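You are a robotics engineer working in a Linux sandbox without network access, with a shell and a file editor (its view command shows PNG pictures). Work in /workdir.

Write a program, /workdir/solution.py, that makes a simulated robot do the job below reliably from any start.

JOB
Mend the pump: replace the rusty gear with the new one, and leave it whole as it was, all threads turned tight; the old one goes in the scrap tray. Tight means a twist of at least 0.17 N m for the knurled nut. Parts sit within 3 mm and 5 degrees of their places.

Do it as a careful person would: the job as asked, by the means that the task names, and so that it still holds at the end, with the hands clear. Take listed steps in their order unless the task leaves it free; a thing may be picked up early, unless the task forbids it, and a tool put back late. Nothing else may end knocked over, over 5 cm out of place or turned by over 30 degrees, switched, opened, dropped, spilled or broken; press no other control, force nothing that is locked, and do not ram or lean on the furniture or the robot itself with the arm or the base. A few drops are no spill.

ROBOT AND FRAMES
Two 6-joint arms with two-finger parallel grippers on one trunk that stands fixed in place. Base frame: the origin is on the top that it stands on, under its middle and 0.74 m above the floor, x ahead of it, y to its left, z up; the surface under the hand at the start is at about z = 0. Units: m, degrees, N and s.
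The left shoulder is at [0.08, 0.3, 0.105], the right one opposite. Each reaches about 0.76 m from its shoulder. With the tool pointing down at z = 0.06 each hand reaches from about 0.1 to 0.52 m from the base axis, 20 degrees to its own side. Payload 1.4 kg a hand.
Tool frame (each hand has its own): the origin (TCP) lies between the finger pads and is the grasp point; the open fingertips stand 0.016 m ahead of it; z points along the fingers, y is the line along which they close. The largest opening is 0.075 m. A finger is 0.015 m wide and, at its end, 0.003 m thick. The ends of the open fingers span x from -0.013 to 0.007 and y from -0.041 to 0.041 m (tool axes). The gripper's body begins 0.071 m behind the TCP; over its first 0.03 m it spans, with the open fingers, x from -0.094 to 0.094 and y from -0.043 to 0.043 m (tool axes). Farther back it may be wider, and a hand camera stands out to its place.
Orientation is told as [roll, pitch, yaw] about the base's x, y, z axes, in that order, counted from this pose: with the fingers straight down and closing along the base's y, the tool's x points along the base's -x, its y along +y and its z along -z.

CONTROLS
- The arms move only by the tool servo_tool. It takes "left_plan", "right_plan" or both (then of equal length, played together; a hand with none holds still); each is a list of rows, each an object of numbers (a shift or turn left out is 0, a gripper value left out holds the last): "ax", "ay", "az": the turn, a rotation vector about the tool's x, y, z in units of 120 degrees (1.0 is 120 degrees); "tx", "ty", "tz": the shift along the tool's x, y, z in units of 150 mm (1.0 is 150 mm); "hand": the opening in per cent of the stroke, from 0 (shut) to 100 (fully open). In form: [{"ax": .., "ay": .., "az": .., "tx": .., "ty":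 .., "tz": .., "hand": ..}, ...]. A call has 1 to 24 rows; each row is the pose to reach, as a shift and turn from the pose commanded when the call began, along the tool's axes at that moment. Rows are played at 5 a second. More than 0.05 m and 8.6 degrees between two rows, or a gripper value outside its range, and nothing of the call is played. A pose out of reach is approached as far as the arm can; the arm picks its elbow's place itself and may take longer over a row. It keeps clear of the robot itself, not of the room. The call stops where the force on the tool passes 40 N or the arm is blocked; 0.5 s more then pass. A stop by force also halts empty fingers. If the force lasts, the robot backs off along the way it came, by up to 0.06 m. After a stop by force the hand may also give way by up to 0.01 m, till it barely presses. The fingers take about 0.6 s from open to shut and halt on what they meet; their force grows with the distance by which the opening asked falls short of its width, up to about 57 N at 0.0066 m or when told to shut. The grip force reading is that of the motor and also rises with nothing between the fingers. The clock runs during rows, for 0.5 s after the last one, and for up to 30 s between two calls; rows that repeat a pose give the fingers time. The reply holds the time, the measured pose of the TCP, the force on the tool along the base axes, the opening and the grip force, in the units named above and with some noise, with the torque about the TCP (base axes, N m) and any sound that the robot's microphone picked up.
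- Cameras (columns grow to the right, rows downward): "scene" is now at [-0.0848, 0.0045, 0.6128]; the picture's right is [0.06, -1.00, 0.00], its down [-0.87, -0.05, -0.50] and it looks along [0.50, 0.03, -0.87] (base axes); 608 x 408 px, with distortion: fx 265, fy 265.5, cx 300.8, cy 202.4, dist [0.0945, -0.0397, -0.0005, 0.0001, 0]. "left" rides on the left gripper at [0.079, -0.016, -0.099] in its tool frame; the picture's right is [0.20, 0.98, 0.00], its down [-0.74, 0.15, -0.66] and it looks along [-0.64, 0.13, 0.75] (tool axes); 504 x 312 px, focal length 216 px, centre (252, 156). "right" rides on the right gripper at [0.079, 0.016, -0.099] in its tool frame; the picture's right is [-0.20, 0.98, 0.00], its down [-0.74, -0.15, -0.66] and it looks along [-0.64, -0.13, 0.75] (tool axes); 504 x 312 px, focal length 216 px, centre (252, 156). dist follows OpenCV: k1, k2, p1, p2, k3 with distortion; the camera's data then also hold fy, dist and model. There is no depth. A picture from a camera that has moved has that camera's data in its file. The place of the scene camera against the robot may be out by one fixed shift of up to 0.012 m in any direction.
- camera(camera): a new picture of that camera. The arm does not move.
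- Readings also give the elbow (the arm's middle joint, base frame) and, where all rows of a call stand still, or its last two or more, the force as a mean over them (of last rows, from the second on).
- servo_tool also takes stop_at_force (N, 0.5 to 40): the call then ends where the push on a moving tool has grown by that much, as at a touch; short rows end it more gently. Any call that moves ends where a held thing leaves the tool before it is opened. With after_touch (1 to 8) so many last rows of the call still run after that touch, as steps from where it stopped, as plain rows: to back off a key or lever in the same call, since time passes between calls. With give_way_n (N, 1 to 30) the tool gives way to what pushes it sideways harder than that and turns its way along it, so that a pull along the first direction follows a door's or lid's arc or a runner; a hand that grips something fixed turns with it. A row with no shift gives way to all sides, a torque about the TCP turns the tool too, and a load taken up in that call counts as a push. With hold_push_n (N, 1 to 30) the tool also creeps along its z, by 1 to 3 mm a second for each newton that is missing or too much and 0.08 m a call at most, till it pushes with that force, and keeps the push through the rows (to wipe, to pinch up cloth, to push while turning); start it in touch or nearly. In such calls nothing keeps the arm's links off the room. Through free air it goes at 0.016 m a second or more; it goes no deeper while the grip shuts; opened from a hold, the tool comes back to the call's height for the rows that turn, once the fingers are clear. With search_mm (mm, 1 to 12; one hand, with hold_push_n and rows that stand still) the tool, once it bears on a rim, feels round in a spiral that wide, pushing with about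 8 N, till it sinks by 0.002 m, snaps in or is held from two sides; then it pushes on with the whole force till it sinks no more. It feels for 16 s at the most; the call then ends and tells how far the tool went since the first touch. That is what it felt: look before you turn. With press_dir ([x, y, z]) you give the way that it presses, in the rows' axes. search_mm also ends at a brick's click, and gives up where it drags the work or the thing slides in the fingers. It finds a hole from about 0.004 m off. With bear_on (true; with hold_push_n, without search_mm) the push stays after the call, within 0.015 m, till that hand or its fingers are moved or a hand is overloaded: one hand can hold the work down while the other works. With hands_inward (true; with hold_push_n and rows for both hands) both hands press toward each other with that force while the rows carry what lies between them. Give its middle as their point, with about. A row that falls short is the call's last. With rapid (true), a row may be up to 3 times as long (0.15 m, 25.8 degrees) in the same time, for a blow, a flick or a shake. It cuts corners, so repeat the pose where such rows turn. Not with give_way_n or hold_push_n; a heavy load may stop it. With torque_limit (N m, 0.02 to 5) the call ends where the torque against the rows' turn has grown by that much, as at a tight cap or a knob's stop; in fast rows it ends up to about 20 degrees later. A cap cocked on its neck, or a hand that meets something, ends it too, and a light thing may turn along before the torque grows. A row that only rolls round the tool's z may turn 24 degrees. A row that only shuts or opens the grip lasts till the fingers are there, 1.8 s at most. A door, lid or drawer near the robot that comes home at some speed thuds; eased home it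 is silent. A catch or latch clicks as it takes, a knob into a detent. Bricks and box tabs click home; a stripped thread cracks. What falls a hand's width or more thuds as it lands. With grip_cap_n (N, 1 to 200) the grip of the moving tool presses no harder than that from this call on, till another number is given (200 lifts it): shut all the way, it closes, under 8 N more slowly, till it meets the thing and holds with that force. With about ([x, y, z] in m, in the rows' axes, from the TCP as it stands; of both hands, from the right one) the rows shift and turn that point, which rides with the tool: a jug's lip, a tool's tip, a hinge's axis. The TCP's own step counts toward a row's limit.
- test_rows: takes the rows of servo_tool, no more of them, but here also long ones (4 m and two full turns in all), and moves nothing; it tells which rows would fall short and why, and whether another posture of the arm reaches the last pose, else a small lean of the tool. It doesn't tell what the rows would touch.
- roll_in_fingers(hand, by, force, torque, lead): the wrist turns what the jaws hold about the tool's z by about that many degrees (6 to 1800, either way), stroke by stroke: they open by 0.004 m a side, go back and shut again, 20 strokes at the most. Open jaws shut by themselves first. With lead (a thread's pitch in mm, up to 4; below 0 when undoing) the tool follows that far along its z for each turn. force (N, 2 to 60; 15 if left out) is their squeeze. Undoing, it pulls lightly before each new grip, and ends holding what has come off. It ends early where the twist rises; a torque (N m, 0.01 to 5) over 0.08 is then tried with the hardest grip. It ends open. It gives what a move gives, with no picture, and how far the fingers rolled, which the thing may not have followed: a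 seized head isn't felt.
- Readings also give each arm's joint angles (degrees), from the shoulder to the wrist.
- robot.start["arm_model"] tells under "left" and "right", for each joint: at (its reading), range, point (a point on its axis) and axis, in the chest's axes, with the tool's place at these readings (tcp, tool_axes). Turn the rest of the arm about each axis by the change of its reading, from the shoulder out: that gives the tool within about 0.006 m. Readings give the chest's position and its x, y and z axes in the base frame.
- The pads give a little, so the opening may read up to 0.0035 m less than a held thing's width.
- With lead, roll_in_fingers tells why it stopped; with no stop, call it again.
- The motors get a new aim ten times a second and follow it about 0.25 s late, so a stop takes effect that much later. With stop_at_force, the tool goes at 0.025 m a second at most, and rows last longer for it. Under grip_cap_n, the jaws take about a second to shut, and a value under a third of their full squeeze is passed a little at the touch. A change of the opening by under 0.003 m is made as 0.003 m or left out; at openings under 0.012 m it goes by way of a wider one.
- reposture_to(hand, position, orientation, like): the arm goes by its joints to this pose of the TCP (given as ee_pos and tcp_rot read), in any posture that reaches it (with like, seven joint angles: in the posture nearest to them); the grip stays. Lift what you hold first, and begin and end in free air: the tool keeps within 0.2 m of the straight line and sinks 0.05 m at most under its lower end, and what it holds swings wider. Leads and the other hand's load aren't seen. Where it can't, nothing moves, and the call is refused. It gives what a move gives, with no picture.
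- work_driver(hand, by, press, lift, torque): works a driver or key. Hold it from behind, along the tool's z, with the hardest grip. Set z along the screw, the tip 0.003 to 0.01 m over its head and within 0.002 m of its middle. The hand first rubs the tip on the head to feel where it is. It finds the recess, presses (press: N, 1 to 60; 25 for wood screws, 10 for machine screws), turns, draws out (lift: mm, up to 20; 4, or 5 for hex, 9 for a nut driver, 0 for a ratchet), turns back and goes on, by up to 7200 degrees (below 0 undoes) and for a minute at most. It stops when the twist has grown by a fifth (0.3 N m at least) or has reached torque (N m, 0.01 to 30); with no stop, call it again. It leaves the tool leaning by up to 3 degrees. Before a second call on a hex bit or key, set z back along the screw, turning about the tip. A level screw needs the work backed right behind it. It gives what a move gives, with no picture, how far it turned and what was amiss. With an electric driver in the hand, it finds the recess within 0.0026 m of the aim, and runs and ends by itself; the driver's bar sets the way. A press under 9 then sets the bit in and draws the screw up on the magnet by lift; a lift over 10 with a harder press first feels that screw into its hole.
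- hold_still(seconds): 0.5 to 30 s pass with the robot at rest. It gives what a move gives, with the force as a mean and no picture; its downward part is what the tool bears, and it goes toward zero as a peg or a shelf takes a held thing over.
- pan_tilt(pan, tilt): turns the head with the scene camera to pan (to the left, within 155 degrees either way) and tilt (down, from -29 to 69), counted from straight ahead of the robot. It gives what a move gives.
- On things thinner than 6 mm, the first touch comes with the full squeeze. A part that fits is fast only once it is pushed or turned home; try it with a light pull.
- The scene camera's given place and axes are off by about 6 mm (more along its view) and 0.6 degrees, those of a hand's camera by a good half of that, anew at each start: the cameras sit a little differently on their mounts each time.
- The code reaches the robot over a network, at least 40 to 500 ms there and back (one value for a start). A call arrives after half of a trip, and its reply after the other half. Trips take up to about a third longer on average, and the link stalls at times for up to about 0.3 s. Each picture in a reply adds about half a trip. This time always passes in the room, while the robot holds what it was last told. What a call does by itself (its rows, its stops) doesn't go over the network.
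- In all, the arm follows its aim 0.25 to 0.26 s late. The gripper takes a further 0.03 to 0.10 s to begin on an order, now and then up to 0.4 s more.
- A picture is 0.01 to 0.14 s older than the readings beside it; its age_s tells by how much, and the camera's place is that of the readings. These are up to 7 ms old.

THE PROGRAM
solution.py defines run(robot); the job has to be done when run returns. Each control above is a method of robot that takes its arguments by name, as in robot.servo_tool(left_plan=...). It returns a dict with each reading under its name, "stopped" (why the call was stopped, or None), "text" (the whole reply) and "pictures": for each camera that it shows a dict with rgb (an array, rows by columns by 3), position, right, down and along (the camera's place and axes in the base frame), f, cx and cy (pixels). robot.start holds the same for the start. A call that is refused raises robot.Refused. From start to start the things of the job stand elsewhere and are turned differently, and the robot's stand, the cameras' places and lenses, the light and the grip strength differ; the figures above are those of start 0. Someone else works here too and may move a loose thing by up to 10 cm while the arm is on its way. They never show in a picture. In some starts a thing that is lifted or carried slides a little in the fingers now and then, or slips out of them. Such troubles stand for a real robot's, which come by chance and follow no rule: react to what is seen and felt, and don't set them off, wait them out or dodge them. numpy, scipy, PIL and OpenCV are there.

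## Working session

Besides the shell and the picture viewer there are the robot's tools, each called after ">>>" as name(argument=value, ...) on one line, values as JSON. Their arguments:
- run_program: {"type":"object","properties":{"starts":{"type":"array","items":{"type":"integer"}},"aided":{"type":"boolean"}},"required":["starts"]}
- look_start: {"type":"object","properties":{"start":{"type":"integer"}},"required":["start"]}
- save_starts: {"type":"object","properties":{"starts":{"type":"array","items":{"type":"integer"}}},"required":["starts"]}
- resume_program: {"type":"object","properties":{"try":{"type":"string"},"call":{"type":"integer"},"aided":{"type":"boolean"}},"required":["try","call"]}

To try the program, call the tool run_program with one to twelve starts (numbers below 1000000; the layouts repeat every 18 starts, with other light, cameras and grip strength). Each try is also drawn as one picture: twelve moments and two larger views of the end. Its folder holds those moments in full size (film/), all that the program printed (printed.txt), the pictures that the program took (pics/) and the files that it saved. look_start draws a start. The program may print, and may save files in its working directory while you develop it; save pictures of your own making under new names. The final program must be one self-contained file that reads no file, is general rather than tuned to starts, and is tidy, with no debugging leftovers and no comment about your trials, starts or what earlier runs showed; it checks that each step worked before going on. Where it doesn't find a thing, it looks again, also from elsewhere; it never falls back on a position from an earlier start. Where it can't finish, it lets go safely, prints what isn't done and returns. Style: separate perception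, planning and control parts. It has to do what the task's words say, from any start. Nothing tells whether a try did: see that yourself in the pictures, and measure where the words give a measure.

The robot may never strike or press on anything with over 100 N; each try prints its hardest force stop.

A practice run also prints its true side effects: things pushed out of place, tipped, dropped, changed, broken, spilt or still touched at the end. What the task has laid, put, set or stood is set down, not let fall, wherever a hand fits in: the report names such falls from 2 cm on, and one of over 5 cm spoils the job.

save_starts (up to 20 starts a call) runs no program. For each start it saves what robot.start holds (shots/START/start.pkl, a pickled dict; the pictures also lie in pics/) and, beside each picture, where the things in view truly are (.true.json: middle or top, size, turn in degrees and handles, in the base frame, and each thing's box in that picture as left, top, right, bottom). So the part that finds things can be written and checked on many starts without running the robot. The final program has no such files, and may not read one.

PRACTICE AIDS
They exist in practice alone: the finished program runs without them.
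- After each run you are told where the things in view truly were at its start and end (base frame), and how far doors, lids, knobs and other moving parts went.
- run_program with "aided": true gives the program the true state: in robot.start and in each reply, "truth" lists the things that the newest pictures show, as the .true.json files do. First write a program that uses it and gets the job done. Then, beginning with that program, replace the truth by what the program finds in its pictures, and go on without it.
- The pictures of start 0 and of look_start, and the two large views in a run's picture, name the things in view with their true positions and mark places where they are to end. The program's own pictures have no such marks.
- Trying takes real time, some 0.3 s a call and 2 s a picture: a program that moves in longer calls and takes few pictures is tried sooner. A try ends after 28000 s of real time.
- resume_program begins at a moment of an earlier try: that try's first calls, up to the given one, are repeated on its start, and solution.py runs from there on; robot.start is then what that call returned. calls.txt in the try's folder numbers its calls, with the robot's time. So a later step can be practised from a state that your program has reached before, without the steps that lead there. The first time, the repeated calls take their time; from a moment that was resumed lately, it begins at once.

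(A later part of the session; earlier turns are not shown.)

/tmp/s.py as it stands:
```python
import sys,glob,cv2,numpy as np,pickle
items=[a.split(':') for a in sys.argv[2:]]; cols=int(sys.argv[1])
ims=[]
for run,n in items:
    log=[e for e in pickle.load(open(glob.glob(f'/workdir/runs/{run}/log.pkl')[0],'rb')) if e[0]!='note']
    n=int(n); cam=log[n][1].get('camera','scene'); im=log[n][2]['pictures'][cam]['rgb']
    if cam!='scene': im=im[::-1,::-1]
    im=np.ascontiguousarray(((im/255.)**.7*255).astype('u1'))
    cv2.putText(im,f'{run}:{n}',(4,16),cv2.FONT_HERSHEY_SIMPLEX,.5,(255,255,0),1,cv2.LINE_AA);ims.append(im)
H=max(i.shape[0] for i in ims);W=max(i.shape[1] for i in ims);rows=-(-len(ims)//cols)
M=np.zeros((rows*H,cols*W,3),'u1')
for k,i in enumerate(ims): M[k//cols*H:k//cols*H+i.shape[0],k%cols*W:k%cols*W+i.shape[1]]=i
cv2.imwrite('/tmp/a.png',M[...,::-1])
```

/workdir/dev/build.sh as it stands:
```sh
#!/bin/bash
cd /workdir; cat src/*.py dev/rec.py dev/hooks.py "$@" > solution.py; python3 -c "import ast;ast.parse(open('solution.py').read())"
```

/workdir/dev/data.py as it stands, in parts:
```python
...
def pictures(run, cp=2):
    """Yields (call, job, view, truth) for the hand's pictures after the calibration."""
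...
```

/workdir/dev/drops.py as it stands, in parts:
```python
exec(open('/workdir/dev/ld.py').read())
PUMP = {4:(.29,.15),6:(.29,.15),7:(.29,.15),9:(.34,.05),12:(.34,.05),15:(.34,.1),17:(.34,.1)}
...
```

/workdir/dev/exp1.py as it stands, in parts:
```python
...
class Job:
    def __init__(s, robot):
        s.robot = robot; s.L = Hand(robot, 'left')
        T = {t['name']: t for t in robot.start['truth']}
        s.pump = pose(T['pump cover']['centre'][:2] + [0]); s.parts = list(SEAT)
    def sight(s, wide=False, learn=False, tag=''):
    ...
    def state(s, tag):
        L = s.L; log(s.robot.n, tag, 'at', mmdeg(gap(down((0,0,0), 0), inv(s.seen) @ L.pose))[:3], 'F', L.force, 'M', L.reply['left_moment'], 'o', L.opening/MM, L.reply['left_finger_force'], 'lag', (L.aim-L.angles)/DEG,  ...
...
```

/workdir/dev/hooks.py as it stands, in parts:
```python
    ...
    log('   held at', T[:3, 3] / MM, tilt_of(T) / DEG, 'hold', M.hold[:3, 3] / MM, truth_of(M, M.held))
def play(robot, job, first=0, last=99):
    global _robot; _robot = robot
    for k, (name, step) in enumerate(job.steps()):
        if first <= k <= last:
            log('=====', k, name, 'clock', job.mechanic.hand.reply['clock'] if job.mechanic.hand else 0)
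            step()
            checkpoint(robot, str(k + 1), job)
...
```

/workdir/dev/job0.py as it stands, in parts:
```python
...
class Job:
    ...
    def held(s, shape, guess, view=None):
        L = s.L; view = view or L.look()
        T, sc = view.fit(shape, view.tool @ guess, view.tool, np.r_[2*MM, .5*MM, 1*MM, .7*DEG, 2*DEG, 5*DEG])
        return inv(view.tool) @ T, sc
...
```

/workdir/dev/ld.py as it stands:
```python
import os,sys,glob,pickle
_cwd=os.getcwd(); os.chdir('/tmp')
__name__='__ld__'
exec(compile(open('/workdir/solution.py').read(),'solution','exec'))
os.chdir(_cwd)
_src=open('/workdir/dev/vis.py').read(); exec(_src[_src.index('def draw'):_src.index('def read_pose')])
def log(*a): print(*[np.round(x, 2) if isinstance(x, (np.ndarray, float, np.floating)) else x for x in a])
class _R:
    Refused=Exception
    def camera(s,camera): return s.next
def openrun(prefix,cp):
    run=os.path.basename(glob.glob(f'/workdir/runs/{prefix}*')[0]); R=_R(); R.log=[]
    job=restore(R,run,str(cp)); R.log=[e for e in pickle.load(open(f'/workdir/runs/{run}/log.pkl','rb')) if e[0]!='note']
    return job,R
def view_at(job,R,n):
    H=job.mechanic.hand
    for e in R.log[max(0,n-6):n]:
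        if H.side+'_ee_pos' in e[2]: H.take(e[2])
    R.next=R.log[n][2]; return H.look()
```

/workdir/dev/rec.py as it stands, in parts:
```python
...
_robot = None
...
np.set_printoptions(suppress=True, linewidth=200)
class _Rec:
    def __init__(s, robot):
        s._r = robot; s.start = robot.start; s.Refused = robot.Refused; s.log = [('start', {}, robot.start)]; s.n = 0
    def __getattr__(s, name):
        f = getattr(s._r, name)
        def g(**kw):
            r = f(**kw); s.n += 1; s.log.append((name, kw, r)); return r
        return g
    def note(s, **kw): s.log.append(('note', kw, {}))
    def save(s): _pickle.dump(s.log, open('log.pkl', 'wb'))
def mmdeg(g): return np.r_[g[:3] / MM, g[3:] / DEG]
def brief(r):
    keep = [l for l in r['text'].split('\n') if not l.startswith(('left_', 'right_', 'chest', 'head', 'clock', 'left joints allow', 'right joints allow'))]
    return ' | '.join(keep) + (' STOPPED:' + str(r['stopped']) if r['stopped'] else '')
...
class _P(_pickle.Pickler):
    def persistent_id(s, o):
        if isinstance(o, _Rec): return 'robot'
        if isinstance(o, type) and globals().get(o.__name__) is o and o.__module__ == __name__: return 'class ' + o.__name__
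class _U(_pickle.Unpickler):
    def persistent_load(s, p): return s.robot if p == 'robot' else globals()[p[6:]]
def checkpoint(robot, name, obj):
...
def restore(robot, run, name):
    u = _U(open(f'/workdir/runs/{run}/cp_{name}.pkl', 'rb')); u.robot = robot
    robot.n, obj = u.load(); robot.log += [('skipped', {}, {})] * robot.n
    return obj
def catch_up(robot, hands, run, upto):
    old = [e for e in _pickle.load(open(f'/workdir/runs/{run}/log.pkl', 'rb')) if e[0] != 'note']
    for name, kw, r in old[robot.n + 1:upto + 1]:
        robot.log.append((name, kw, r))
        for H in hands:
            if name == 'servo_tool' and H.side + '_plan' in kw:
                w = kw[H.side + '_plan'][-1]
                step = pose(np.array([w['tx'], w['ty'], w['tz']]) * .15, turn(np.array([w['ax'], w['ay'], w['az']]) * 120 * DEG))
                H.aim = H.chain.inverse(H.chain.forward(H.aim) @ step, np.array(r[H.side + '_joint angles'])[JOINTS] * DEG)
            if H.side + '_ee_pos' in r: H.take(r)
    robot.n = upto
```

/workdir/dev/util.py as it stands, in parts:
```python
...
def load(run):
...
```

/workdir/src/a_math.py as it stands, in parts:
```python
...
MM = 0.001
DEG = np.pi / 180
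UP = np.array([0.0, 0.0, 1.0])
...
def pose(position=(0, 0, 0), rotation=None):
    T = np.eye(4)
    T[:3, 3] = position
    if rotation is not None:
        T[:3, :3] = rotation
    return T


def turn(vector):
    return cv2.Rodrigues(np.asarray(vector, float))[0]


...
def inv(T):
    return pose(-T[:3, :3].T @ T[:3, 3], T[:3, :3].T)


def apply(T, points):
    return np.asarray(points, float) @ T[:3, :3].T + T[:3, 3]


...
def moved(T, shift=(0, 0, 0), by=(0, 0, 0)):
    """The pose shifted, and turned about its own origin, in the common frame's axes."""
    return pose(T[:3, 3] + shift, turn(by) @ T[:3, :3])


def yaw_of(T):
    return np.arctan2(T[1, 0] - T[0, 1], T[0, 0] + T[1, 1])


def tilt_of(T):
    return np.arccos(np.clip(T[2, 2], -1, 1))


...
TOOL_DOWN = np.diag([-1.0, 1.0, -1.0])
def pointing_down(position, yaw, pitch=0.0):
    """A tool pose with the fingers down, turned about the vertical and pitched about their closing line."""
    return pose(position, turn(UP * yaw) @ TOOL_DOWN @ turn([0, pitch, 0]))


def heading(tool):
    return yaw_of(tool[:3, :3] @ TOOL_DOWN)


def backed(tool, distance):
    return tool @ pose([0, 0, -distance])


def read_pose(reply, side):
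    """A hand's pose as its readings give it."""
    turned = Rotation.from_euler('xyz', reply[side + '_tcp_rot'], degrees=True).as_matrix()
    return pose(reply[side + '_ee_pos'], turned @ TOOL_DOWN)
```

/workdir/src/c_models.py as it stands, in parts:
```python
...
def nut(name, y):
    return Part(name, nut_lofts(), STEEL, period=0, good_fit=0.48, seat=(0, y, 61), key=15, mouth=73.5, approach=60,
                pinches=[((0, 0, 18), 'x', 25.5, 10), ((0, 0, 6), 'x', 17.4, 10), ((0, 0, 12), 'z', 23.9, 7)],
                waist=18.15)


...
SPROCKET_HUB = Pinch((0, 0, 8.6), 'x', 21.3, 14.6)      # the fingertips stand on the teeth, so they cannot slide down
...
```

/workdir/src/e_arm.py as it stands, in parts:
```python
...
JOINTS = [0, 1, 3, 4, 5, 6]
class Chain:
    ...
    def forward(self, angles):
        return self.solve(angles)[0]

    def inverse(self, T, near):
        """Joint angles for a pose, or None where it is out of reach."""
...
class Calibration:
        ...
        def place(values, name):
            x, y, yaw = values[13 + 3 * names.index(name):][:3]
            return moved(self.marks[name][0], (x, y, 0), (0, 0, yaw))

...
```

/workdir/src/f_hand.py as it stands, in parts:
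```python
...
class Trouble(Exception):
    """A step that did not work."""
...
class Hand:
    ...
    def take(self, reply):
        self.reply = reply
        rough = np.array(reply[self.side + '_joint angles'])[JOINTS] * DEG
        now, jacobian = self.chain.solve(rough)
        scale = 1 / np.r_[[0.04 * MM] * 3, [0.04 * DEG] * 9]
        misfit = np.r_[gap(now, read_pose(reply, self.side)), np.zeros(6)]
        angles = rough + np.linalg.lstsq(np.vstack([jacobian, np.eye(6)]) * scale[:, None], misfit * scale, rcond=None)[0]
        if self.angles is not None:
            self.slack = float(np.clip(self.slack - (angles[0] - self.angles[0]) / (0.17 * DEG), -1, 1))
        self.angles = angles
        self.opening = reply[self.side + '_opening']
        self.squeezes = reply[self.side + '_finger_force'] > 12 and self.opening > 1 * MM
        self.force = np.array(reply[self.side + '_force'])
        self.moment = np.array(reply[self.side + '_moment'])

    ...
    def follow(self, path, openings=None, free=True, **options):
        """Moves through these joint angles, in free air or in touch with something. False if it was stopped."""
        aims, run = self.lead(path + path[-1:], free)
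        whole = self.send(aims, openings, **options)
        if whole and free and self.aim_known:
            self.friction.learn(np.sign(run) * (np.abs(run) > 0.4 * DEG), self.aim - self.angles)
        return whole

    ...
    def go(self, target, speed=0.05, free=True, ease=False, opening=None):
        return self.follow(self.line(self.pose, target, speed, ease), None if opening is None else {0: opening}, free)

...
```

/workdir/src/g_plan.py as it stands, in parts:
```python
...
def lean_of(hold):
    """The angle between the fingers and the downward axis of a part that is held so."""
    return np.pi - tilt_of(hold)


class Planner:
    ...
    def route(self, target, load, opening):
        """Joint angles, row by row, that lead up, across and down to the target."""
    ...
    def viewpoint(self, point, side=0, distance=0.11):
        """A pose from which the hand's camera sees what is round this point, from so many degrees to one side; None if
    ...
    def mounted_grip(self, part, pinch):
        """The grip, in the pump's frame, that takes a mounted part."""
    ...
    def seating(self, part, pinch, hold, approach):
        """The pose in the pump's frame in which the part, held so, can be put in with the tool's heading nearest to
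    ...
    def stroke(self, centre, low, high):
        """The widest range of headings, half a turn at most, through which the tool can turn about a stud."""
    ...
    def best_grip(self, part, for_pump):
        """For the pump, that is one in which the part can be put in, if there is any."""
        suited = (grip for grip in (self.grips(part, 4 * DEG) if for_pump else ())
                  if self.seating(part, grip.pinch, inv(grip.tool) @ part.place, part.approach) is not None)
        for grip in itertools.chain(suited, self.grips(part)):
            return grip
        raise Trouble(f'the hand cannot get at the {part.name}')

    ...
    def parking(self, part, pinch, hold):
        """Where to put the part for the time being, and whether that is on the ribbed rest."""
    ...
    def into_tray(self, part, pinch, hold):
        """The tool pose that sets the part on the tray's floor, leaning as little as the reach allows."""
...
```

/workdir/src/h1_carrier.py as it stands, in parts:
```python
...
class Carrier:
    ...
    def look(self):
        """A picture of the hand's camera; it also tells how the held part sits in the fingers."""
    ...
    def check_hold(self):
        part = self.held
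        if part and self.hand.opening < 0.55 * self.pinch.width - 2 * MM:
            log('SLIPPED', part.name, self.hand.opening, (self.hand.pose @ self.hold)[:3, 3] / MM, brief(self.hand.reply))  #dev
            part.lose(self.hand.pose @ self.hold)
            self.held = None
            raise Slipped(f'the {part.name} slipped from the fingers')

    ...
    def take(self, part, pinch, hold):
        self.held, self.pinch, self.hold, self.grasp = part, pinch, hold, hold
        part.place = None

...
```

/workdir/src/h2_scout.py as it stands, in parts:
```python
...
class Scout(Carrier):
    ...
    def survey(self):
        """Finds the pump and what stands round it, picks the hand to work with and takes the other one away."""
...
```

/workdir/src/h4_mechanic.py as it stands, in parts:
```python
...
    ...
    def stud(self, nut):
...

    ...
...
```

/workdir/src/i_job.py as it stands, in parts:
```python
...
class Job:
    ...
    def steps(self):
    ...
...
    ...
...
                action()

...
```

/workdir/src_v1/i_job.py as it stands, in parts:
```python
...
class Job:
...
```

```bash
                if self.visit(self.planner.viewpoint(apply(seat, part.middle), side, 0.055)) and self.is_on_pins(part):
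                    return
            if part.mounted:
                part.lose(seat)
        if part.place is None:
            self.seek(part)

    # ---- on the bench

    def spot(self, thing, view=None):
        """Looks for a loose thing in one picture, first where it was. True if it is there."""
        view = view or self.look()
        if thing.fallen:
            place, score = follow_up(view, thing, self.bench.bodies(thing))
        else:
            place, score = find_upright(view, thing, self.bench)
        log('   spot', thing.name, 'fallen' * thing.fallen, score, None if place is None else np.r_[place[:3, 3] / MM, yaw_of(place) / DEG, tilt_of(place) / DEG],  #dev
            None if place is None or thing.place is None else mmdeg(gap(thing.place, place)), truth_of(self, thing))  #dev
        if score < thing.good_fit * (0.7 if thing.fallen else 1):
            return False
        thing.put_at(place if thing.place is None else thing.turned_like(place, thing.place))
        return True

    def search_points(self, thing, centre):
        """Points (x, y) to look at: where the head's camera sees something like the thing, and then all over the bench."""
        robot = (robot_shape(self.hand.reply, ('left', 'right')), np.eye(4))
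        yield from hints(next(self.head_views()), thing, self.bench.bodies(thing) + [robot], 3)
        points = GRID[35:-40:35, 45:-20:40].reshape(-1, 2)
        yield from points[np.argsort(np.linalg.norm(points - centre[:2], axis=1))]

    def seek(self, thing):
        """Finds a loose thing: standing where it was or may be, or else a part in whatever way it lies."""
        last = self.bench.pump.place if thing.place is None else thing.place
        if not thing.fallen:
            known = thing.leads if thing.place is None else [last[:2, 3]]
            count = 6 if isinstance(thing, Part) and thing.place is not None else None
            for point in itertools.islice(itertools.chain(known, self.search_points(thing, last[:3, 3])), count):
                if self.visit(self.planner.viewpoint(np.r_[point, 0])) and self.spot(thing):
                    return
        if isinstance(thing, Part):
            if not thing.is_lost:
                thing.lose(last)
            if self.hunt(thing):
                return
        raise Trouble(f'the {thing.name} is not to be found')

    def hunting_grounds(self, part):
        """Groups of viewpoints: where the part was lost, round the pump, and then farther and farther afield."""
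        planner = self.planner
        below = part.last_at * (1, 1, 0) + UP * 0.02
        yield [planner.viewpoint(below, side, 0.1) for side in (-45, 45)]
        yield [planner.over_pump(turned, 0.13, 0.02) for turned in (85, 0, -80)]
        for point in self.search_points(part, below):
            yield [planner.viewpoint(np.r_[point, 0], side) for side in (-35, 35)]

    def gather(self, hunt, viewpoints):
        """Adds pictures from these poses to a hunt. False if none could be taken."""
        bench, taken = self.bench, False
        for _ in filter(self.visit, viewpoints):
            view = self.look()
            T, score = self.fit_pump(view)
            bench.pump.place = view.place @ T if score > 0.42 else bench.pump_mean
            hunt.add(view)
            taken = True
            log('   hunt view', score, truth_of(self, hunt.part))  #dev
        return taken

    def hunt(self, part, rounds=None):
        """Finds a lost part, which may lie any way up and on anything. True if it is found."""
        hunt, doubtful = Hunt(part, self.bench), []
        for number, viewpoints in enumerate(itertools.islice(self.hunting_grounds(part), rounds)):
            leads = hunt.leads(4 if number < 2 else 2) if self.gather(hunt, viewpoints) else []
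            for worth, place in sorted(map(hunt.identify, leads), key=lambda found: -found[0]):
                middle = apply(place, part.middle)
                log('   lead', number, worth, middle / MM, tilt_of(place) / DEG)  #dev
                if worth > 0.6 and hunt.has_room(middle):
                    self.gather(hunt, [self.planner.viewpoint(middle, side, 0.07) for side in (-40, 40)])
                    worth, place = hunt.identify(middle)
                    log('   CLOSE', part.name, worth, apply(place, part.middle) / MM, tilt_of(place) / DEG, yaw_of(place) / DEG)  #dev
                    if worth > 1:
                        self.bench.adopt(part, place)
                        return True
                    hunt.ruled_out.append(middle)
                    doubtful.append((worth, place))
        worth, place = max(doubtful, key=lambda found: found[0], default=(0, None))
        if worth > 0.6:
            self.bench.adopt(part, place)
        return worth > 0.6
EOF
cat > src/h3_handler.py <<'EOF'


# ======================================================================================
# Control: taking loose parts and setting them down
# ======================================================================================

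class Handler(Scout):
    def pick_up(self, part, for_pump):
        """Takes a loose part from where it lies; for the pump, if it can, in a grip that it can be put in with."""
        hand = self.hand
        for _ in range(5):
            if part.place is None and not part.mounted:
                self.seek(part)
            if part.mounted:
                raise Trouble(f'the {part.name} has landed on its pins')
            planned, grip = part.place, self.planner.best_grip(part, for_pump)
            log('grip', part.name, 'pinch', part.pinches.index(grip.pinch), 'lean', lean_of(inv(grip.tool) @ planned) / DEG, 'tool tilt', 180 - tilt_of(grip.tool) / DEG, 'heading', heading(grip.tool) / DEG, 'o', grip.opening / MM)  #dev
            self.travel(backed(grip.tool, 2 * HOVER), grip.opening)
            if not self.spot(part):
                self.seek(part)
            elif is_near(planned, part.place, 12 * MM, 6 * DEG):
                break
        else:
            raise Trouble(f'the {part.name} does not stay put')
        tool = inv(planned) @ grip.tool
        self.move(backed(part.place @ tool, HOVER - 3 * MM), ease=True)
        if not self.spot(part) or not is_near(planned, part.place, 18 * MM, 10 * DEG):
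            raise Trouble(f'the {part.name} has moved')
        hand.settle(backed(part.place @ tool, HOVER - 6 * MM), 1.2 * MM, 2)
        self.move(part.place @ tool, 0.03, free=False)
        log('at grip', mmdeg(gap(hand.pose, part.place @ tool)))  #dev
        self.close_on(part, part.place, grip)
        self.lift(12 * MM)

    def fetch(self, part):
        """Ends with the part in the hand so that it can be put into the pump; it may take some new grips to get there."""
        for _ in range(7):
            if not self.held:
                self.pick_up(part, for_pump=True)
            self.look()
            if self.planner.seating(part, self.pinch, self.hold, part.approach) is not None:
                return
            self.park(part)
        raise Trouble(f'no grip of the {part.name} suits the pump')

    def park(self, part):
        """Sets the held part down on the ribbed rest or on the bench."""
        bench = self.bench
        for _ in range(6):
            place, on_rest = self.planner.parking(part, self.pinch, self.hold)
            planned, rest = place @ inv(self.hold), bench.rest.place
            log('parking', part.name, place[:3, 3] / MM, 'tilt', tilt_of(place) / DEG, 'lean', lean_of(self.hold) / DEG)  #dev
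            self.travel(moved(planned, UP * 0.03))
            view = self.look()
            if not on_rest or self.spot(bench.rest, view):
                tool = (bench.rest.place @ inv(rest) @ place if on_rest else place) @ inv(self.hold)
                if not is_near(planned, tool, 20 * MM, 5 * DEG):
                    continue
                if self.lower(tool) < 8 * MM:
                    self.leave(part, on_rest)
                    return
                self.lift(25 * MM)
            bench.shunned.append(place[:2, 3])
        raise Trouble(f'the {part.name} cannot be set down')

    def leave(self, part, on_rest):
        """Lets go of a part that has been lowered, and looks how it comes to lie."""
        tips = [] if on_rest else gripper_at(self.hand.pose, self.hand.opening)
        left = self.release(self.pinch.wide)
        if tilt_of(left) < 20 * DEG:
            part.place, part.fallen = level(left, lowest([(part.shape, left)] + tips)), False
        else:
            part.lose(left)
        self.withdraw(HOVER + 5 * MM)
        if part.is_lost or not self.spot(part):
            self.seek(part)

    def put_aside(self, part):
        """Ends with the part lying where it does not hinder the work at the pump."""
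        if not self.held and self.bench.lies_on_pump(part):
            self.pick_up(part, for_pump=False)
        if self.held:
            self.park(part)

    def scrap(self, part):
        """Ends with the part lying in the tray."""
        bench, tray = self.bench, self.bench.tray
        if bench.in_tray(part):
            return
        if not self.held:
            self.pick_up(part, for_pump=False)
        if tray.place is None:
            self.seek(tray)
        for _ in range(4):
            planned, tool = tray.place, self.planner.into_tray(part, self.pinch, self.hold)
            self.travel(moved(tool, UP * 0.045))
            if not self.spot(tray):
                self.seek(tray)
            if is_near(planned, tray.place, 12 * MM, 8 * DEG):
                break
        if self.lower(moved(tool, (tray.place - planned)[:3, 3]), 20 * MM) > 15 * MM:
            raise Trouble(f'the {part.name} does not go down into the tray')
        left = self.release(self.pinch.wide)
        part.lose(left)
        self.withdraw(HOVER + 15 * MM)
        if not self.hunt(part, rounds=1):
            part.place = left
        if not bench.in_tray(part):
            raise Trouble(f'the {part.name} is not in the tray')

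    def set_down_here(self):
        """The last resort with a held part."""
        if self.held:
            self.lower(moved(self.hand.pose, -UP * lowest([(self.held.shape, self.hand.pose @ self.hold)])))
            self.leave(self.held, False)

    def recover(self, part=None):
        """After a trouble: ends with the hand empty and in free air, and with the part's whereabouts known."""
        self.back_off()
        if self.held:
            self.park(self.held)
        elif part:
            self.take_stock(part)

    def move_clear(self):
        self.travel(self.hand.pose_at(self.hand.chain.zero), None if self.held else STROKE)
EOF
cat > src/h4_mechanic.py <<'EOF'


# ======================================================================================
# Control: the work at the pump. Each skill goes on from whatever state its part is in.
# ======================================================================================

PITCH = 1.25 * MM       # of the studs' thread
THREAD = 8 * MM         # a nut's way from its seat to the end of the thread
TIGHT = 0.45            # N m; the job asks for 0.17, and the reading is off by up to 0.1


class Mechanic(Handler):
    # Where to try in turn when a part does not go down: x and y in mm, and a turn in mm at its rim.
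    ASIDES = np.array([(0, 0, 0)] * 3 + [(1, 0, 0.5), (-1, 0, -0.5), (0, 1, -1), (0, -1, 1), (0, 0, 0),
                                         (0, 2, 0), (0, -2, 0), (2, 0, 0), (-2, 0, 0)]) * MM

    def __init__(self, robot):
        super().__init__(robot)
        self.trim = np.zeros(3)         # what the tool's aim at a stud needs so that it is true

    # ---- taking out

    def reach_into_pump(self, tool, opening):
        """Brings the open fingers to a pose that is given in the pump's frame."""
        pump = self.bench.pump
        self.travel(backed(pump.place @ tool, HOVER + 6 * MM), opening)
        self.sight_pump()
        self.move(backed(pump.place @ tool, HOVER - 4 * MM), ease=True)
        self.move(pump.place @ tool, 0.03)
        self.hand.settle(pump.place @ tool, 1.0 * MM, 2)

    def seize(self, part, pinch):
        """Takes hold of a mounted part."""
        grip = self.planner.mounted_grip(part, pinch)
        self.reach_into_pump(grip.tool, grip.opening)
        self.close_on(part, self.bench.pump.place @ moved(part.seat, UP * part.rise), grip)

    def height_in_pump(self):
        return (inv(self.bench.pump.place) @ self.hand.pose @ self.hold)[2, 3]

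    def draw_out(self, part, pull=25 * MM):
        """Draws the held part straight up off its pins; the motors aim up to `pull` beyond where it sticks."""
        hand, up = self.hand, self.bench.pump.place[:3, 2]
        start, first = hand.pose, self.height_in_pump()
        part.mounted, lift = True, 0.0
        while self.height_in_pump() < part.mouth + 2 * MM:
            risen = self.height_in_pump() - first
            lift += 12 * MM if lift < 20 * MM or risen > lift - 6 * MM else 7 * MM
            if lift - risen > pull:
                raise Trouble(f'the {part.name} does not come out')
            self.move(moved(start, up * lift), 0.025, free=False, ease=True)
            log('drawn', lift / MM, (self.height_in_pump() - first) / MM, hand.force, brief(hand.reply))  #dev
        part.mounted = False

    def remove(self, part):
        """Ends with a mounted part off its pins, in the hand."""
        if part in self.bench.nuts:
            self.unscrew(part)
        else:
            self.seize(part, part.pinch)
        self.draw_out(part, 72 * MM if part is self.bench.sprocket else 25 * MM)

    def take_off(self, part):
        if part.mounted:
            self.remove(part)
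        self.put_aside(part)
        if part.mounted:
            raise Trouble(f'the {part.name} is still on the pump')

    def discard(self, part):
        if part.mounted:
            self.remove(part)
        self.scrap(part)

    # ---- putting in

    def choose_seat(self, part, approach):
        seat = self.planner.seating(part, self.pinch, self.hold, approach)
        if seat is None:
            raise Trouble(f'the {part.name} has slid in the fingers')
        return seat

    def put_in(self, part, approach, depth):
        """Fetches the part and threads it onto its pins, down to `depth` over its seat."""
        hand, pump = self.hand, self.bench.pump

        def tool(height, aside=(0, 0, 0)):
            place = moved(seat, (*aside[:2], height - seat[2, 3]), UP * aside[2] / part.radius * bool(part.period))
            return pump.place @ place @ inv(self.hold)

        self.fetch(part)
        seat = self.choose_seat(part, approach)
        height, bottom = part.mouth, seat[2, 3] + depth
        self.travel(tool(height + 16 * MM))
        self.sight_pump()
        seat = self.choose_seat(part, heading(seat @ inv(self.hold)))
        for aside in self.ASIDES:
            self.move(tool(height + 5 * MM, aside), 0.03, ease=True)
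            self.sight_pump()
            hand.settle(tool(height + 3 * MM, aside), point=self.hold[:3, 3])
            goal = height + 3 * MM
            while self.height_in_pump() < goal + 3 * MM and goal > bottom - 3 * MM:
                goal = max(goal - 9 * MM, bottom - 4 * MM)
                self.move(tool(goal, aside), 0.015, free=False)
                log('   down', goal / MM, mmdeg(gap(seat, inv(pump.place) @ hand.pose @ self.hold)), hand.force, brief(hand.reply))  #dev
            self.sight_pump()
            height = self.height_in_pump()
            if height < bottom + 2.2 * MM:
                part.seat = seat
                part.mount(height - seat[2, 3])
                return
            log('blocked', mmdeg(gap(seat, inv(pump.place) @ hand.pose @ self.hold)))  #dev
        self.draw_out(part)
        raise Trouble(f'the {part.name} does not go in')

    def leave_seated(self, part):
        """Lets go of a part in the pump, and looks whether it is on its seat."""
        self.release(self.hand.opening + 10 * MM)
        self.withdraw()
        if not self.is_on_pins(part) or part.rise:
            raise Trouble(f'the {part.name} is not on its seat')

    def install(self, part):
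        if part.mounted and part.rise:
            self.remove(part)
        if not part.mounted:
            self.put_in(part, part.approach, 0)
            self.leave_seated(part)

    def install_gear(self, gear):
        """The gear's seat is turned so that its teeth go between those of the drive gear."""
        bench = self.bench
        if not gear.mounted and self.visit(self.planner.viewpoint(apply(bench.pump.place @ gear.seat, gear.middle), -30, 0.07)):
            yaw, score = drive_gear_yaw(self.sight_pump(), bench)
            log('drive gear', yaw / DEG, score)  #dev
            if score > GOOD_FIT:
                gear.seat = pose(gear.seat[:3, 3]) @ spin(wrap(gear.period / 2 - yaw, gear.period))
        self.install(gear)

    # ---- the sprocket

    def press_home(self, part):
        """Presses the held part down until it snaps. False if the fingers slide down it instead."""
        hand, home = self.hand, self.bench.pump.place @ part.seat @ inv(self.hold)
        for push in np.arange(8, 65, 7) * MM:
            whole = self.move(moved(home, -UP * push), 0.02, free=False)
            log('   push', push / MM, mmdeg(gap(home, hand.pose)), hand.force, brief(hand.reply))  #dev
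            sunk = (home - hand.pose)[2, 3]
            if 'snap' in hand.reply['text'] or sunk > 5 * MM or not whole:
                break
        self.move(moved(home, -UP * sunk), free=False)
        return sunk < 5 * MM

    def is_fast(self):
        """Tries the held part with a light pull."""
        hand = self.hand
        hand.relax()
        start = hand.pose
        self.move(moved(start, UP * 5 * MM), 0.02, free=False)
        risen = (hand.pose - start)[2, 3]
        log('   pull', mmdeg(gap(start, hand.pose)), hand.force, brief(hand.reply))  #dev
        self.move(start, 0.02, free=False)
        return risen < 2.8 * MM

    def click_on(self, part):
        if part.mounted and part.rise > 4 * MM:
            self.remove(part)
        if part.mounted:
            self.seize(part, SPROCKET_HUB)
        else:
            self.put_in(part, part.approach, 3 * MM)
        for _ in range(3):
            firm = self.press_home(part)
            if self.is_fast():
                self.leave_seated(part)
                return
            if not firm:
                break
        raise Trouble(f'the {part.name} does not click on')

    # ---- the nuts

    def stud(self, nut):
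        """The pose of the TCP's place on a stud when its nut is down."""
        return self.bench.pump.place @ pose(apply(nut.seat, nut.pinch.tcp))

    def about_stud(self, nut, marks, openings=None, **options):
        """Leads the tool through one (heading, rise) on a stud after the other; `openings` go by the marks' numbers.
        False if it was stopped."""
        hand, centre = self.hand, self.stud(nut)
        points, rows = [marks[0]], [0]
        for before, mark in zip(marks, marks[1:]):
            points += list(np.linspace(before, mark, int(abs(mark[0] - before[0]) / (22.6 * DEG)) + 2)[1:])
            rows.append(len(points) - 1)
        path = [hand.motor_angles(centre @ pointing_down(UP * rise + self.trim, yaw)) for yaw, rise in points]
        if any(angles is None for angles in path):
            raise Trouble(f'the hand cannot turn at the {nut.name}')
        openings = {rows[number]: opening for number, opening in (openings or {}).items()}
        whole = hand.follow(path, openings, free=False, rapid=True, **options)
        log('   stroke', marks[-1][0] / DEG, marks[-1][1] / MM, 'at', (inv(centre) @ hand.pose)[:3, 3] / MM, 'o', hand.opening / MM,  #dev
            'F', hand.force, 'M', hand.moment, 'lag', (hand.aim - hand.angles)[5] / DEG, hand.reply['clock'], brief(hand.reply))  #dev
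        return whole

    def reach_nut(self, nut, rise):
        """Brings the open fingers round a mounted nut. Returns their heading."""
        first, last = self.planner.stroke(self.stud(nut), rise, rise + 6 * MM)
        self.reach_into_pump(pointing_down(apply(nut.seat, nut.pinch.tcp) + UP * rise, (first + last) / 2), nut.pinch.snug)
        return (first + last) / 2

    def regrip(self, nut, rise, now, first):
        """Opens the fingers at the heading `now` and shuts them on the nut again at the heading `first`."""
        whole = self.about_stud(nut, [(now, rise)] * 3 + [(first, rise)] * 5, {1: nut.pinch.snug, 5: 0})
        if not whole or not nut.pinch.fits(self.hand.opening):
            raise Trouble(f'the fingers lost the {nut.name}')
        error = (inv(self.stud(nut)) @ self.hand.pose)[:3, 3] - UP * rise
        self.trim = np.clip(self.trim - 0.5 * error, -4 * MM, 4 * MM)

    def unscrew(self, nut):
        """Turns the nut until it follows a light pull, and keeps hold of it."""
        run, self.trim = min(nut.rise, THREAD), np.zeros(3)
        now = self.reach_nut(nut, run)
        while run < 2 * THREAD:
            rise = min(run, THREAD)
            first, last = self.planner.stroke(self.stud(nut), rise, rise + 2 * MM)
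            self.regrip(nut, rise, now, first)
            now, run = last, run + PITCH * (last - first) / (360 * DEG)
            rise = min(run, THREAD)
            end = (last, rise + (14 * MM if rise > THREAD - 1 * MM else 0))
            if not self.about_stud(nut, [(first, rise), (max(first, last - 45 * DEG), rise), end, end]):
                raise Trouble(f'the hand was stopped at the {nut.name}')
            if (inv(self.stud(nut)) @ self.hand.pose)[2, 3] > rise + 4.5 * MM:
                self.take(nut, nut.pinch, inv(pointing_down(nut.pinch.tcp, last)))
                return
        raise Trouble(f'the {nut.name} does not come off')

    def screw_on(self, nut):
        if nut.mounted and nut.rise > 3 * MM:
            self.remove(nut)
        if nut.mounted:
            now = self.reach_nut(nut, nut.rise)
            self.tighten(nut, now, THREAD, THREAD - nut.rise)
        else:
            _, now = self.planner.stroke(self.stud(nut), 5 * MM, 9 * MM)
            self.put_in(nut, now, THREAD + 0.5 * MM)
            self.tighten(nut, now, nut.rise, 0)
        self.take(nut, nut.pinch, inv(self.hand.pose) @ self.bench.pump.place @ nut.seat)
        self.leave_seated(nut)

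    def tighten(self, nut, now, top, run):
        """Runs the nut, which is `run` below the rise `top` at which its thread begins, down in swift strokes and then
        in short steps until the twist is high enough."""
        hand, self.held, self.trim = self.hand, None, np.zeros(3)
        is_gripped = hand.squeezes
        while run < 2 * THREAD:
            rise = top - min(run, THREAD)
            first, last = self.planner.stroke(self.stud(nut), rise, rise + 1 * MM)
            if not is_gripped:
                self.regrip(nut, rise, now, last)
                now = last
            while now > first + 1 * DEG:
                step = 5 * DEG if hand.moment[2] > 0.6 * TIGHT else 20 * DEG if run > THREAD - 2 * MM else 180 * DEG
                step = min(step, now - first)
                guard = {'torque_limit': TIGHT} if step > 21 * DEG else {}
                if not self.about_stud(nut, [(now, rise - 2 * MM), (now - step, rise - 3 * MM)], **guard):
                    raise Trouble(f'the {nut.name} jams on its way down')
                now, run = now - step, run + PITCH * step / (360 * DEG)
                if hand.moment[2] > TIGHT:
                    return
            is_gripped = False
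        raise Trouble(f'the {nut.name} does not get tight')
EOF
cat > src/i_job.py <<'EOF'


# ======================================================================================
# The job
# ======================================================================================

Step = namedtuple('Step', 'name action part', defaults=[None])


class Job:
    SAME_TROUBLES, TROUBLES = 4, 12         # a step is given up after so many

    def __init__(self, robot):
        self.mechanic = Mechanic(robot)
        self.bench = self.mechanic.bench
        self.troubles = (Trouble, robot.Refused)

    def steps(self):
        mechanic, bench = self.mechanic, self.bench

        def each(verb, skill, *parts):
            return [Step(f'{verb} the {part.name}', partial(skill, part), part) for part in parts]

        return [Step('survey the bench', mechanic.survey),
                Step('find the pump with the hand', mechanic.calibrate),
                Step('find the new gear', partial(mechanic.seek, bench.new_gear)),
                *each('take off', mechanic.take_off, bench.sprocket, *bench.nuts, bench.cover, bench.plate),
                *each('scrap', mechanic.discard, bench.old_gear),
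                *each('put in', mechanic.install_gear, bench.new_gear),
                *each('put on', mechanic.install, bench.plate, bench.cover),
                *each('screw on', mechanic.screw_on, *bench.nuts),
                *each('click on', mechanic.click_on, bench.sprocket),
                Step('move clear', mechanic.move_clear)]

    def attempt(self, step):
        """Does a step; after a trouble, it takes stock and goes on from there. False if it has to be given up."""
        counts = Counter()
        while max(counts.values(), default=0) < self.SAME_TROUBLES and sum(counts.values()) < self.TROUBLES:
            try:
                if counts:
                    self.mechanic.recover(step.part)
                step.action()
                return True
            except self.troubles as trouble:
                print(f'Trying to {step.name}: {trouble}.')
                on_trouble(self, step, trouble)  #dev
                counts[str(trouble)] += 1
        return False

    def let_go_safely(self):
        for action in (self.mechanic.recover, self.mechanic.set_down_here, self.mechanic.move_clear):
            with suppress(*self.troubles):
                action()

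    def carry_out(self):
        """Returns the names of the steps that are not done."""
        steps, undone, old_gear = self.steps(), [], self.bench.old_gear
        for number, step in enumerate(steps):
            if not self.attempt(step):
                self.let_go_safely()
                if step.part is not old_gear or old_gear.mounted:
                    return undone + [later.name for later in steps[number:]]
                undone.append(step.name)
        return undone


def run(robot):
    undone = Job(robot).carry_out()
    print('Not done: ' + ', '.join(undone) + '.' if undone else 'The pump is mended.')
EOF
python3 - <<'EOF'
def sub(path, old, new, count=1):
    s = open(path).read()
    assert old in s, (path, old)
    open(path, 'w').write(s.replace(old, new, count))
sub('src/a_math.py', "from functools", "from contextlib import suppress\nfrom functools")
sub('src/a_math.py', """def angle_between(""", """def is_near(A, B, distance, angle):
    change = gap(A, B)
    return norm(change[:3]) < distance and norm(change[3:]) < angle


def angle_between(""")
sub('src/c_models.py', """        self.fallen = False         # whether it may lie otherwise than upright
""", """        self.fallen = False         # whether it may lie otherwise than upright
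        self.leads = []             # points (x, y) where it may be, before it has been seen

    def put_at(self, place):
        self.place = place if self.fallen and tilt_of(place) > 3 * DEG else level(place)
""")
sub('src/c_models.py', """    def mount(self, rise):
        self.mounted, self.fallen, self.place, self.rise = True, False, None, rise
""", """    @property
    def is_lost(self):
        return self.fallen and self.place is None

    def mount(self, rise, tilt=0.0):
        self.mounted, self.fallen, self.place = True, False, None
        self.rise = 0.0 if rise < 2 * MM and tilt < 3.5 * DEG else max(rise, 2 * MM)
""")
sub('src/c_models.py', "# whether it is on its pins, and how far above its seat", "# whether it is on its pins, and how far above its seat if not on it")
sub('src/c_models.py', """        self.robot = []
""", """        self.robot = []
        self.shunned = []           # points (x, y) where a part could not be set down
""")
s = open('src/c_models.py').read()
a, b = s.index("    def rise_of("), s.index("    def in_tray(")
s = s[:a] + '''    def adopt(self, part, place):
        """Notes where a lost part has been found, which may be on its own pins."""
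        seat = self.pump.place @ part.seat
        error = gap(seat, part.turned_like(place, seat))
        if (norm(error[:2]) < 3.5 * MM and -4 * MM < error[2] < part.mouth - part.seat[2, 3]
                and norm(error[3:5]) < 8 * DEG and (part.is_round or abs(error[5]) < 5 * DEG)):
            part.mount(error[2], norm(error[3:5]))
        else:
            part.put_at(place)

    def lies_on_pump(self, part):
        if part.place is None:
            return False
        x, y, z = np.abs(apply(inv(self.pump.place) @ part.place, part.shape.skin)).T / MM
        return bool(((x < 50) & (y < 90) & (z > 35)).any())

''' + s[b:]
open('src/c_models.py', 'w').write(s)

sub('src/d_z_find.py', """def find_leaflet(views):""", '''def find_upright(view, thing, bench):
    """Pose and score of a loose thing that stands upright: near its known place, or else anywhere in the picture."""
    bodies, found = bench.bodies(thing), [(None, 0.0)]
    if thing.place is not None:
        shares = (-0.33, 0, 0.33) if 0 < thing.period < 90 * DEG else (0,)
        found = [locate(view, thing, [thing.place @ spin(share * thing.period) for share in shares], bodies, 18 * MM)]
    if found[0][1] < thing.good_fit + 0.05:
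        heights = (0.0, bench.rest.height) if thing in (bench.plate, bench.cover) else (0.0,)
        others = [other.place[:2, 3] for other in bench.loose_parts(thing)]
        fits = discover(view, thing, [body for body in bodies if body[0] is not bench.rest.shape], heights)
        found += [fit for fit in fits if all(norm(fit[0][:2, 3] - other) > 15 * MM for other in others)]
    return max(found, key=lambda fit: fit[1])


def find_leaflet(views):''')
sub('src/d_z_find.py', """    guesses = [view.tool @ pose(rotation=turn([0, pitch * DEG, 0])) @ hold for pitch in (-12, -6, 0, 6, 12)]
""", """    guesses = [view.tool @ pose(rotation=turn([0, pitch * DEG, 0])) @ hold @ spin(share * part.period)
               for pitch in (-12, -6, 0, 6, 12) for share in ((-0.33, 0, 0.33) if part.is_round and part.period else (0,))]
""")
sub('src/d_z_find.py', "def rise_on_pump(view, part, bench, highest):", "def rise_on_pump(view, part, bench):")
sub('src/d_z_find.py', """    poses = [seat @ pose(UP * z) @ turned for z in np.arange(-1 * MM, highest, 0.8 * MM) for turned in seats]
""", """    rises = np.arange(-1 * MM, part.mouth - part.seat[2, 3], 0.8 * MM)
    poses = [seat @ pose(UP * rise) @ turned for rise in rises for turned in seats]
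""")
sub('src/d_z_lying.py', """        self.ruled_out += [first for""", """        if part.is_round:
            mounted = [apply(other.seat, other.middle) for other in (*bench.nuts, bench.sprocket) if other.mounted]
            self.ruled_out += list(apply(bench.pump.place, [(0, SHAFT_Y * MM, 40 * MM), *mounted]))
        self.ruled_out += [first for""")
sub('src/g_plan.py', """        things = [thing for thing in (bench.pump, bench.leaflet, *bench.loose_things(part)) if thing.place is not None]
        room = np.min([distance_to(thing, points) for thing in things], 0)
""", """        things = [thing for thing in (bench.pump, bench.leaflet, *bench.loose_things(part)) if thing.place is not None]
        room = np.min([distance_to(thing, points) for thing in things]
                      + [np.linalg.norm(points - point, axis=1) for point in bench.shunned], 0)
""")
sub('src/g_plan.py', """                if all(distance_to(other, T[:2, 3]) > 0.04 for other in bench.loose_parts(part))]""",
"""                if all(distance_to(other, T[:2, 3]) > 0.04 for other in bench.loose_parts(part))
                and all(norm(point - T[:2, 3]) > 0.03 for point in bench.shunned)]""")
EOF
rm -rf .git; ls src
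```

```text
a_math.py
b_shapes.py
c_models.py
d_view.py
d_z_find.py
d_z_lying.py
e_arm.py
f_hand.py
g_plan.py
h1_carrier.py
h2_scout.py
h3_handler.py
h4_mechanic.py
i_job.py
```

```bash
cd /workdir && python3 - <<'EOF'
def sub(path, old, new, count=1):
    s = open(path).read()
    assert old in s, (path, old)
    open(path, 'w').write(s.replace(old, new, count))
sub('src/h4_mechanic.py', "self.tighten(nut, now, nut.rise, 0)", "self.tighten(nut, now, max(nut.rise, 5 * MM), 0)")
sub('dev/rec.py', "    def save(s): _pickle.dump(s.log, open('log.pkl', 'wb'))",
"""    def save(s):
        def small(r):
            return {**r, 'pictures': {k: {**p, 'rgb': cv2.imencode('.png', np.asarray(p['rgb']))[1].tobytes()} for k, p in r['pictures'].items()}} if r.get('pictures') else r
        _pickle.dump([(a, b, small(r)) for a, b, r in s.log], open('log.pkl', 'wb'))""")
s = open('dev/rec.py').read(); open('dev/rec.py', 'w').write(s[:s.index('def catch_up')])
s = open('dev/hooks.py').read()
s = s[:s.index('def play(')] + '''DROPS = {'chance': 0.0, 'left': 0, 'rng': None, 'only': None}
def inject(M, path):
    """Dev only: lets the load fall on the way, to practise the recovery."""
    D = DROPS
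    if not M.held or D['left'] <= 0 or D['rng'].random() > D['chance'] or (D['only'] and M.held.name not in D['only']): return
    D['left'] -= 1; H = M.hand
    k = int(D['rng'].integers(0, len(path))); k = min(k, int(D['rng'].integers(0, len(path)))) if D['rng'].random() < 0.3 else k
    log('INJECT', M.held.name, k, len(path))
    rows = path[:k + 2]
    H.follow(rows + rows[-1:], {max(0, k - 1): H.opening + 12 * MM, len(rows): 0})
    M.check_hold()
    raise Trouble('injected, but caught again')
def on_trouble(job, step, trouble):
    import traceback
    job.n_troubles = getattr(job, 'n_troubles', 0) + 1
    log('TROUBLE', job.n_troubles, step.name, '|', trouble, '|', ' > '.join(f.name for f in traceback.extract_tb(trouble.__traceback__)[1:]))
    checkpoint(job.mechanic.robot, f't{job.n_troubles}', job)
    if job.n_troubles > 24: raise RuntimeError('too many troubles')
def play(robot, job, first=0, last=99, recover=False):
    global _robot; _robot = robot
    import time, traceback
    for k, step in enumerate(job.steps()):
        if first <= k <= last:
            log('=====', k, step.name, 'clock', job.mechanic.hand.reply['clock'], 'cpu', round(time.process_time())); job.at = k
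            try:
                if recover and k == first:
                    action = step.action
                    def once(state=[0]):
                        state[0] += 1
                        if state[0] == 1: raise Trouble('resumed')
                        action()
                    step = step._replace(action=once)
                ok = job.attempt(step)
            except Exception:
                log('CRASH', traceback.format_exc()); raise
            if not ok:
                log('GIVE UP', step.name); print('GIVE UP', step.name); job.let_go_safely(); return
            checkpoint(robot, str(k + 1), job)
    log('DONE', job.mechanic.hand.reply['clock']); print('DONE')
'''
open('dev/hooks.py', 'w').write(s)
s = open('dev/ld.py').read()
s = s[:s.index('class _R')] + '''def load_log(run):
    out = []
    for a, b, r in pickle.load(open(f'/workdir/runs/{run}/log.pkl', 'rb')):
        if a == 'note': continue
        for p in (r.get('pictures') or {}).values():
            if isinstance(p['rgb'], bytes): p['rgb'] = cv2.imdecode(np.frombuffer(p['rgb'], 'u1'), cv2.IMREAD_UNCHANGED)
        out.append((a, b, r))
    return out
class Diverged(BaseException): pass
class _R:
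    """Replays a log."""
    class Refused(Exception): pass
    next = None; stop = 10 ** 9
    def __getattr__(s, name):
        def g(**kw):
            if s.next is not None: return s.next
            s.n += 1
            if s.n > s.stop or s.n >= len(s.full) or s.full[s.n][0] != name: raise Diverged(f'{s.n} {name}')
            s.log = s.full[:s.n + 1]; return s.full[s.n][2]
        return g
def checkpoint(*a): pass
def openrun(prefix, cp):
    global _robot
    run = os.path.basename(sorted(glob.glob(f'/workdir/runs/{prefix}'))[-1]); R = _R(); R.log = []
    job = restore(R, run, str(cp)); R.full = load_log(run); R.log = R.full[:R.n + 1]; R.start = R.full[0][2]; _robot = R
    return job, R
def view_at(job, R, n):
    H = job.mechanic.hand
    for e in R.full[max(0, n - 6):n]:
        if H.side + '_ee_pos' in e[2]: H.take(e[2])
    R.next = R.full[n][2]; v = H.look(); R.next = None; return v
'''
open('dev/ld.py', 'w').write(s)
sub('dev/s.py', "im=log[n][2]['pictures'][cam]['rgb']", "im=log[n][2]['pictures'][cam]['rgb']\n    if isinstance(im,bytes): im=cv2.imdecode(np.frombuffer(im,'u1'),-1)")
sub('dev/rec.py', "        if isinstance(o, _Rec): return 'robot'\n", "        if isinstance(o, _Rec): return 'robot'\n        if _robot is not None and o is _robot.Refused: return 'refused'\n")
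sub('dev/rec.py', "return s.robot if p == 'robot' else", "return s.robot if p == 'robot' else s.robot.Refused if p == 'refused' else")
EOF
cat > dev/m.py <<'EOF'
def main(robot):
    seed = int(abs(robot.start['left_force'][0] * 1e3 + robot.start['left_ee_pos'][2] * 1e6))
    DROPS.update(chance=0.0, left=0, rng=np.random.default_rng(seed))
    play(robot, Job(robot))
EOF
dev/build.sh dev/m.py && cat > dev/fake.py <<'EOF'
"""Offline smoke test: an ideal arm, no pictures."""
exec(open('/workdir/dev/ld.py').read())
import time, json
def log(*a): pass
class Fake:
    class Refused(Exception): pass
    def __init__(s,n):
        s.start=pickle.load(open(f'/workdir/shots/{n}/start.pkl','rb')); s.r=dict(s.start); s.C={k:Chain(s.start,k) for k in ('left','right')}
        s.q={k:np.array(s.start[k+'_joint angles'])[JOINTS]*DEG for k in s.C}; s.log=[]; s.n=0
    def test_rows(s,**kw): return {'text':''}
    def pan_tilt(s,**kw): pass
    def camera(s,**kw): return s.start
    def servo_tool(s,**kw):
        side='left' if 'left_plan' in kw else 'right'; C=s.C[side]; T0=C.forward(s.q[side]); r=dict(s.r)
        for w in kw[side+'_plan']:
            T=T0@pose(np.array([w['tx'],w['ty'],w['tz']])*.15,turn(np.array([w['ax'],w['ay'],w['az']])*120*DEG)); s.q[side]=C.inverse(T,s.q[side])
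            if 'hand' in w: r[side+'_opening']=w['hand']*.00075
        a=np.zeros(7); a[JOINTS]=s.q[side]/DEG; r[side+'_joint angles']=a; r[side+'_ee_pos']=T[:3,3]; r[side+'_tcp_rot']=Rotation.from_matrix(T[:3,:3]@TOOL_DOWN).as_euler('xyz',degrees=True)
        r['stopped']=None; r['text']=''; s.r=r; return r
def setup(n):
    R=Fake(n); M=Mechanic(R); M.survey(); B=M.bench
    d={t['name']:t for t in json.load(open(f'/workdir/shots/{n}/pics/000_scene.true.json'))['things'] if 'centre' in t}
    B.new_gear.place=pose(d['new gear']['centre'][:2]+[0]); B.pump.place=B.pump_mean=pose(d['pump cover']['centre'][:2]+[0])
    return M,B,M.planner,M.hand
def tr(M,T,o=None):
    P,H=M.planner,M.hand; t=time.time(); load=[(M.held.shape,M.hold)] if M.held else []
    p=P.route(T,load,o or H.opening); H.follow(p,{0:o} if o else None); return f'{len(p)}r/{time.time()-t:.1f}s'
if sys.argv[0].endswith('fake.py'):
  for n in eval(sys.argv[1]):
    M,B,P,H=setup(n); out=[n]; t0=time.time()
    out.append(tr(M,P.viewpoint(B.new_gear.place[:3,3])))
    for part in (B.sprocket,*B.nuts,B.cover,B.plate,B.old_gear):
        if part in B.nuts:
            w=[P.stroke(M.stud(part),z,z+.0015) for z in (0,.008)]; out.append([round((b-a)/DEG) for a,b in w]); g=pointing_down(apply(part.seat,part.pinch.tcp),w[-1][1])
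        else: g=P.mounted_grip(part,part.pinch).tool
        if part is B.sprocket: P.mounted_grip(part,SPROCKET_HUB)
        if P.viewpoint(apply(B.pump.place@part.seat,part.middle),0,.055) is None: out.append('NOVIEW')
        tr(M,backed(B.pump.place@g,.027),part.pinch.snug); M.take(part,part.pinch,inv(g)@part.seat); part.mounted=False
        H.go(backed(B.pump.place@g,part.mouth-part.seat[2,3]+.004),ease=True)
        if part is B.old_gear:
            T=P.into_tray(part,M.pinch,M.hold); out+=['tray',round(180-tilt_of(T)/DEG),tr(M,moved(T,UP*.045))]
        else:
            pl,on=P.parking(part,M.pinch,M.hold); out+=[(pl[:3,3]*1e3).round().astype(int).tolist(),round(yaw_of(pl)/DEG)]; tr(M,moved(pl@inv(M.hold),UP*.03)); part.place=pl
        M.held=None; H.go(backed(H.pose,.02),ease=True)
    for part in (B.new_gear,B.plate,B.cover,*B.nuts,B.sprocket):
        t=time.time(); g=P.best_grip(part,True); hold=inv(g.tool)@part.place; s=P.seating(part,g.pinch,hold,part.approach)
        out+=['|',part.name[:5],f'p{part.pinches.index(g.pinch)} z{hold[2,3]*1e3:.1f} l{lean_of(hold)/DEG:.0f} o{g.opening*1e3:.0f}','NOSEAT' if s is None else round(heading(s@inv(hold))/DEG)]
        part.place=None; part.mounted=True
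    print(*out,f'{time.time()-t0:.0f}s',flush=True)
EOF
export OMP_NUM_THREADS=1; (python3 dev/fake.py "range(0,18,2)" & python3 dev/fake.py "range(1,18,2)"; wait) 2>&1 | cut -c1-400
```

```text
Traceback (most recent call last):
  File "/workdir/dev/fake.py", line 2, in <module>
    exec(open('/workdir/dev/ld.py').read())
    ~~~~^^^^^^^^^^^^^^^^^^^^^^^^^^^^^^^^^^^
  File "<string>", line 4, in <module>
  File "solution", line 372, in <module>
  File "solution", line 211, in __init__
ValueError: need at least one array to concatenate
Traceback (most recent call last):
  File "/workdir/dev/fake.py", line 2, in <module>
    exec(open('/workdir/dev/ld.py').read())
    ~~~~^^^^^^^^^^^^^^^^^^^^^^^^^^^^^^^^^^^
  File "<string>", line 4, in <module>
  File "solution", line 372, in <module>
  File "solution", line 211, in __init__
ValueError: need at least one array to concatenate
```

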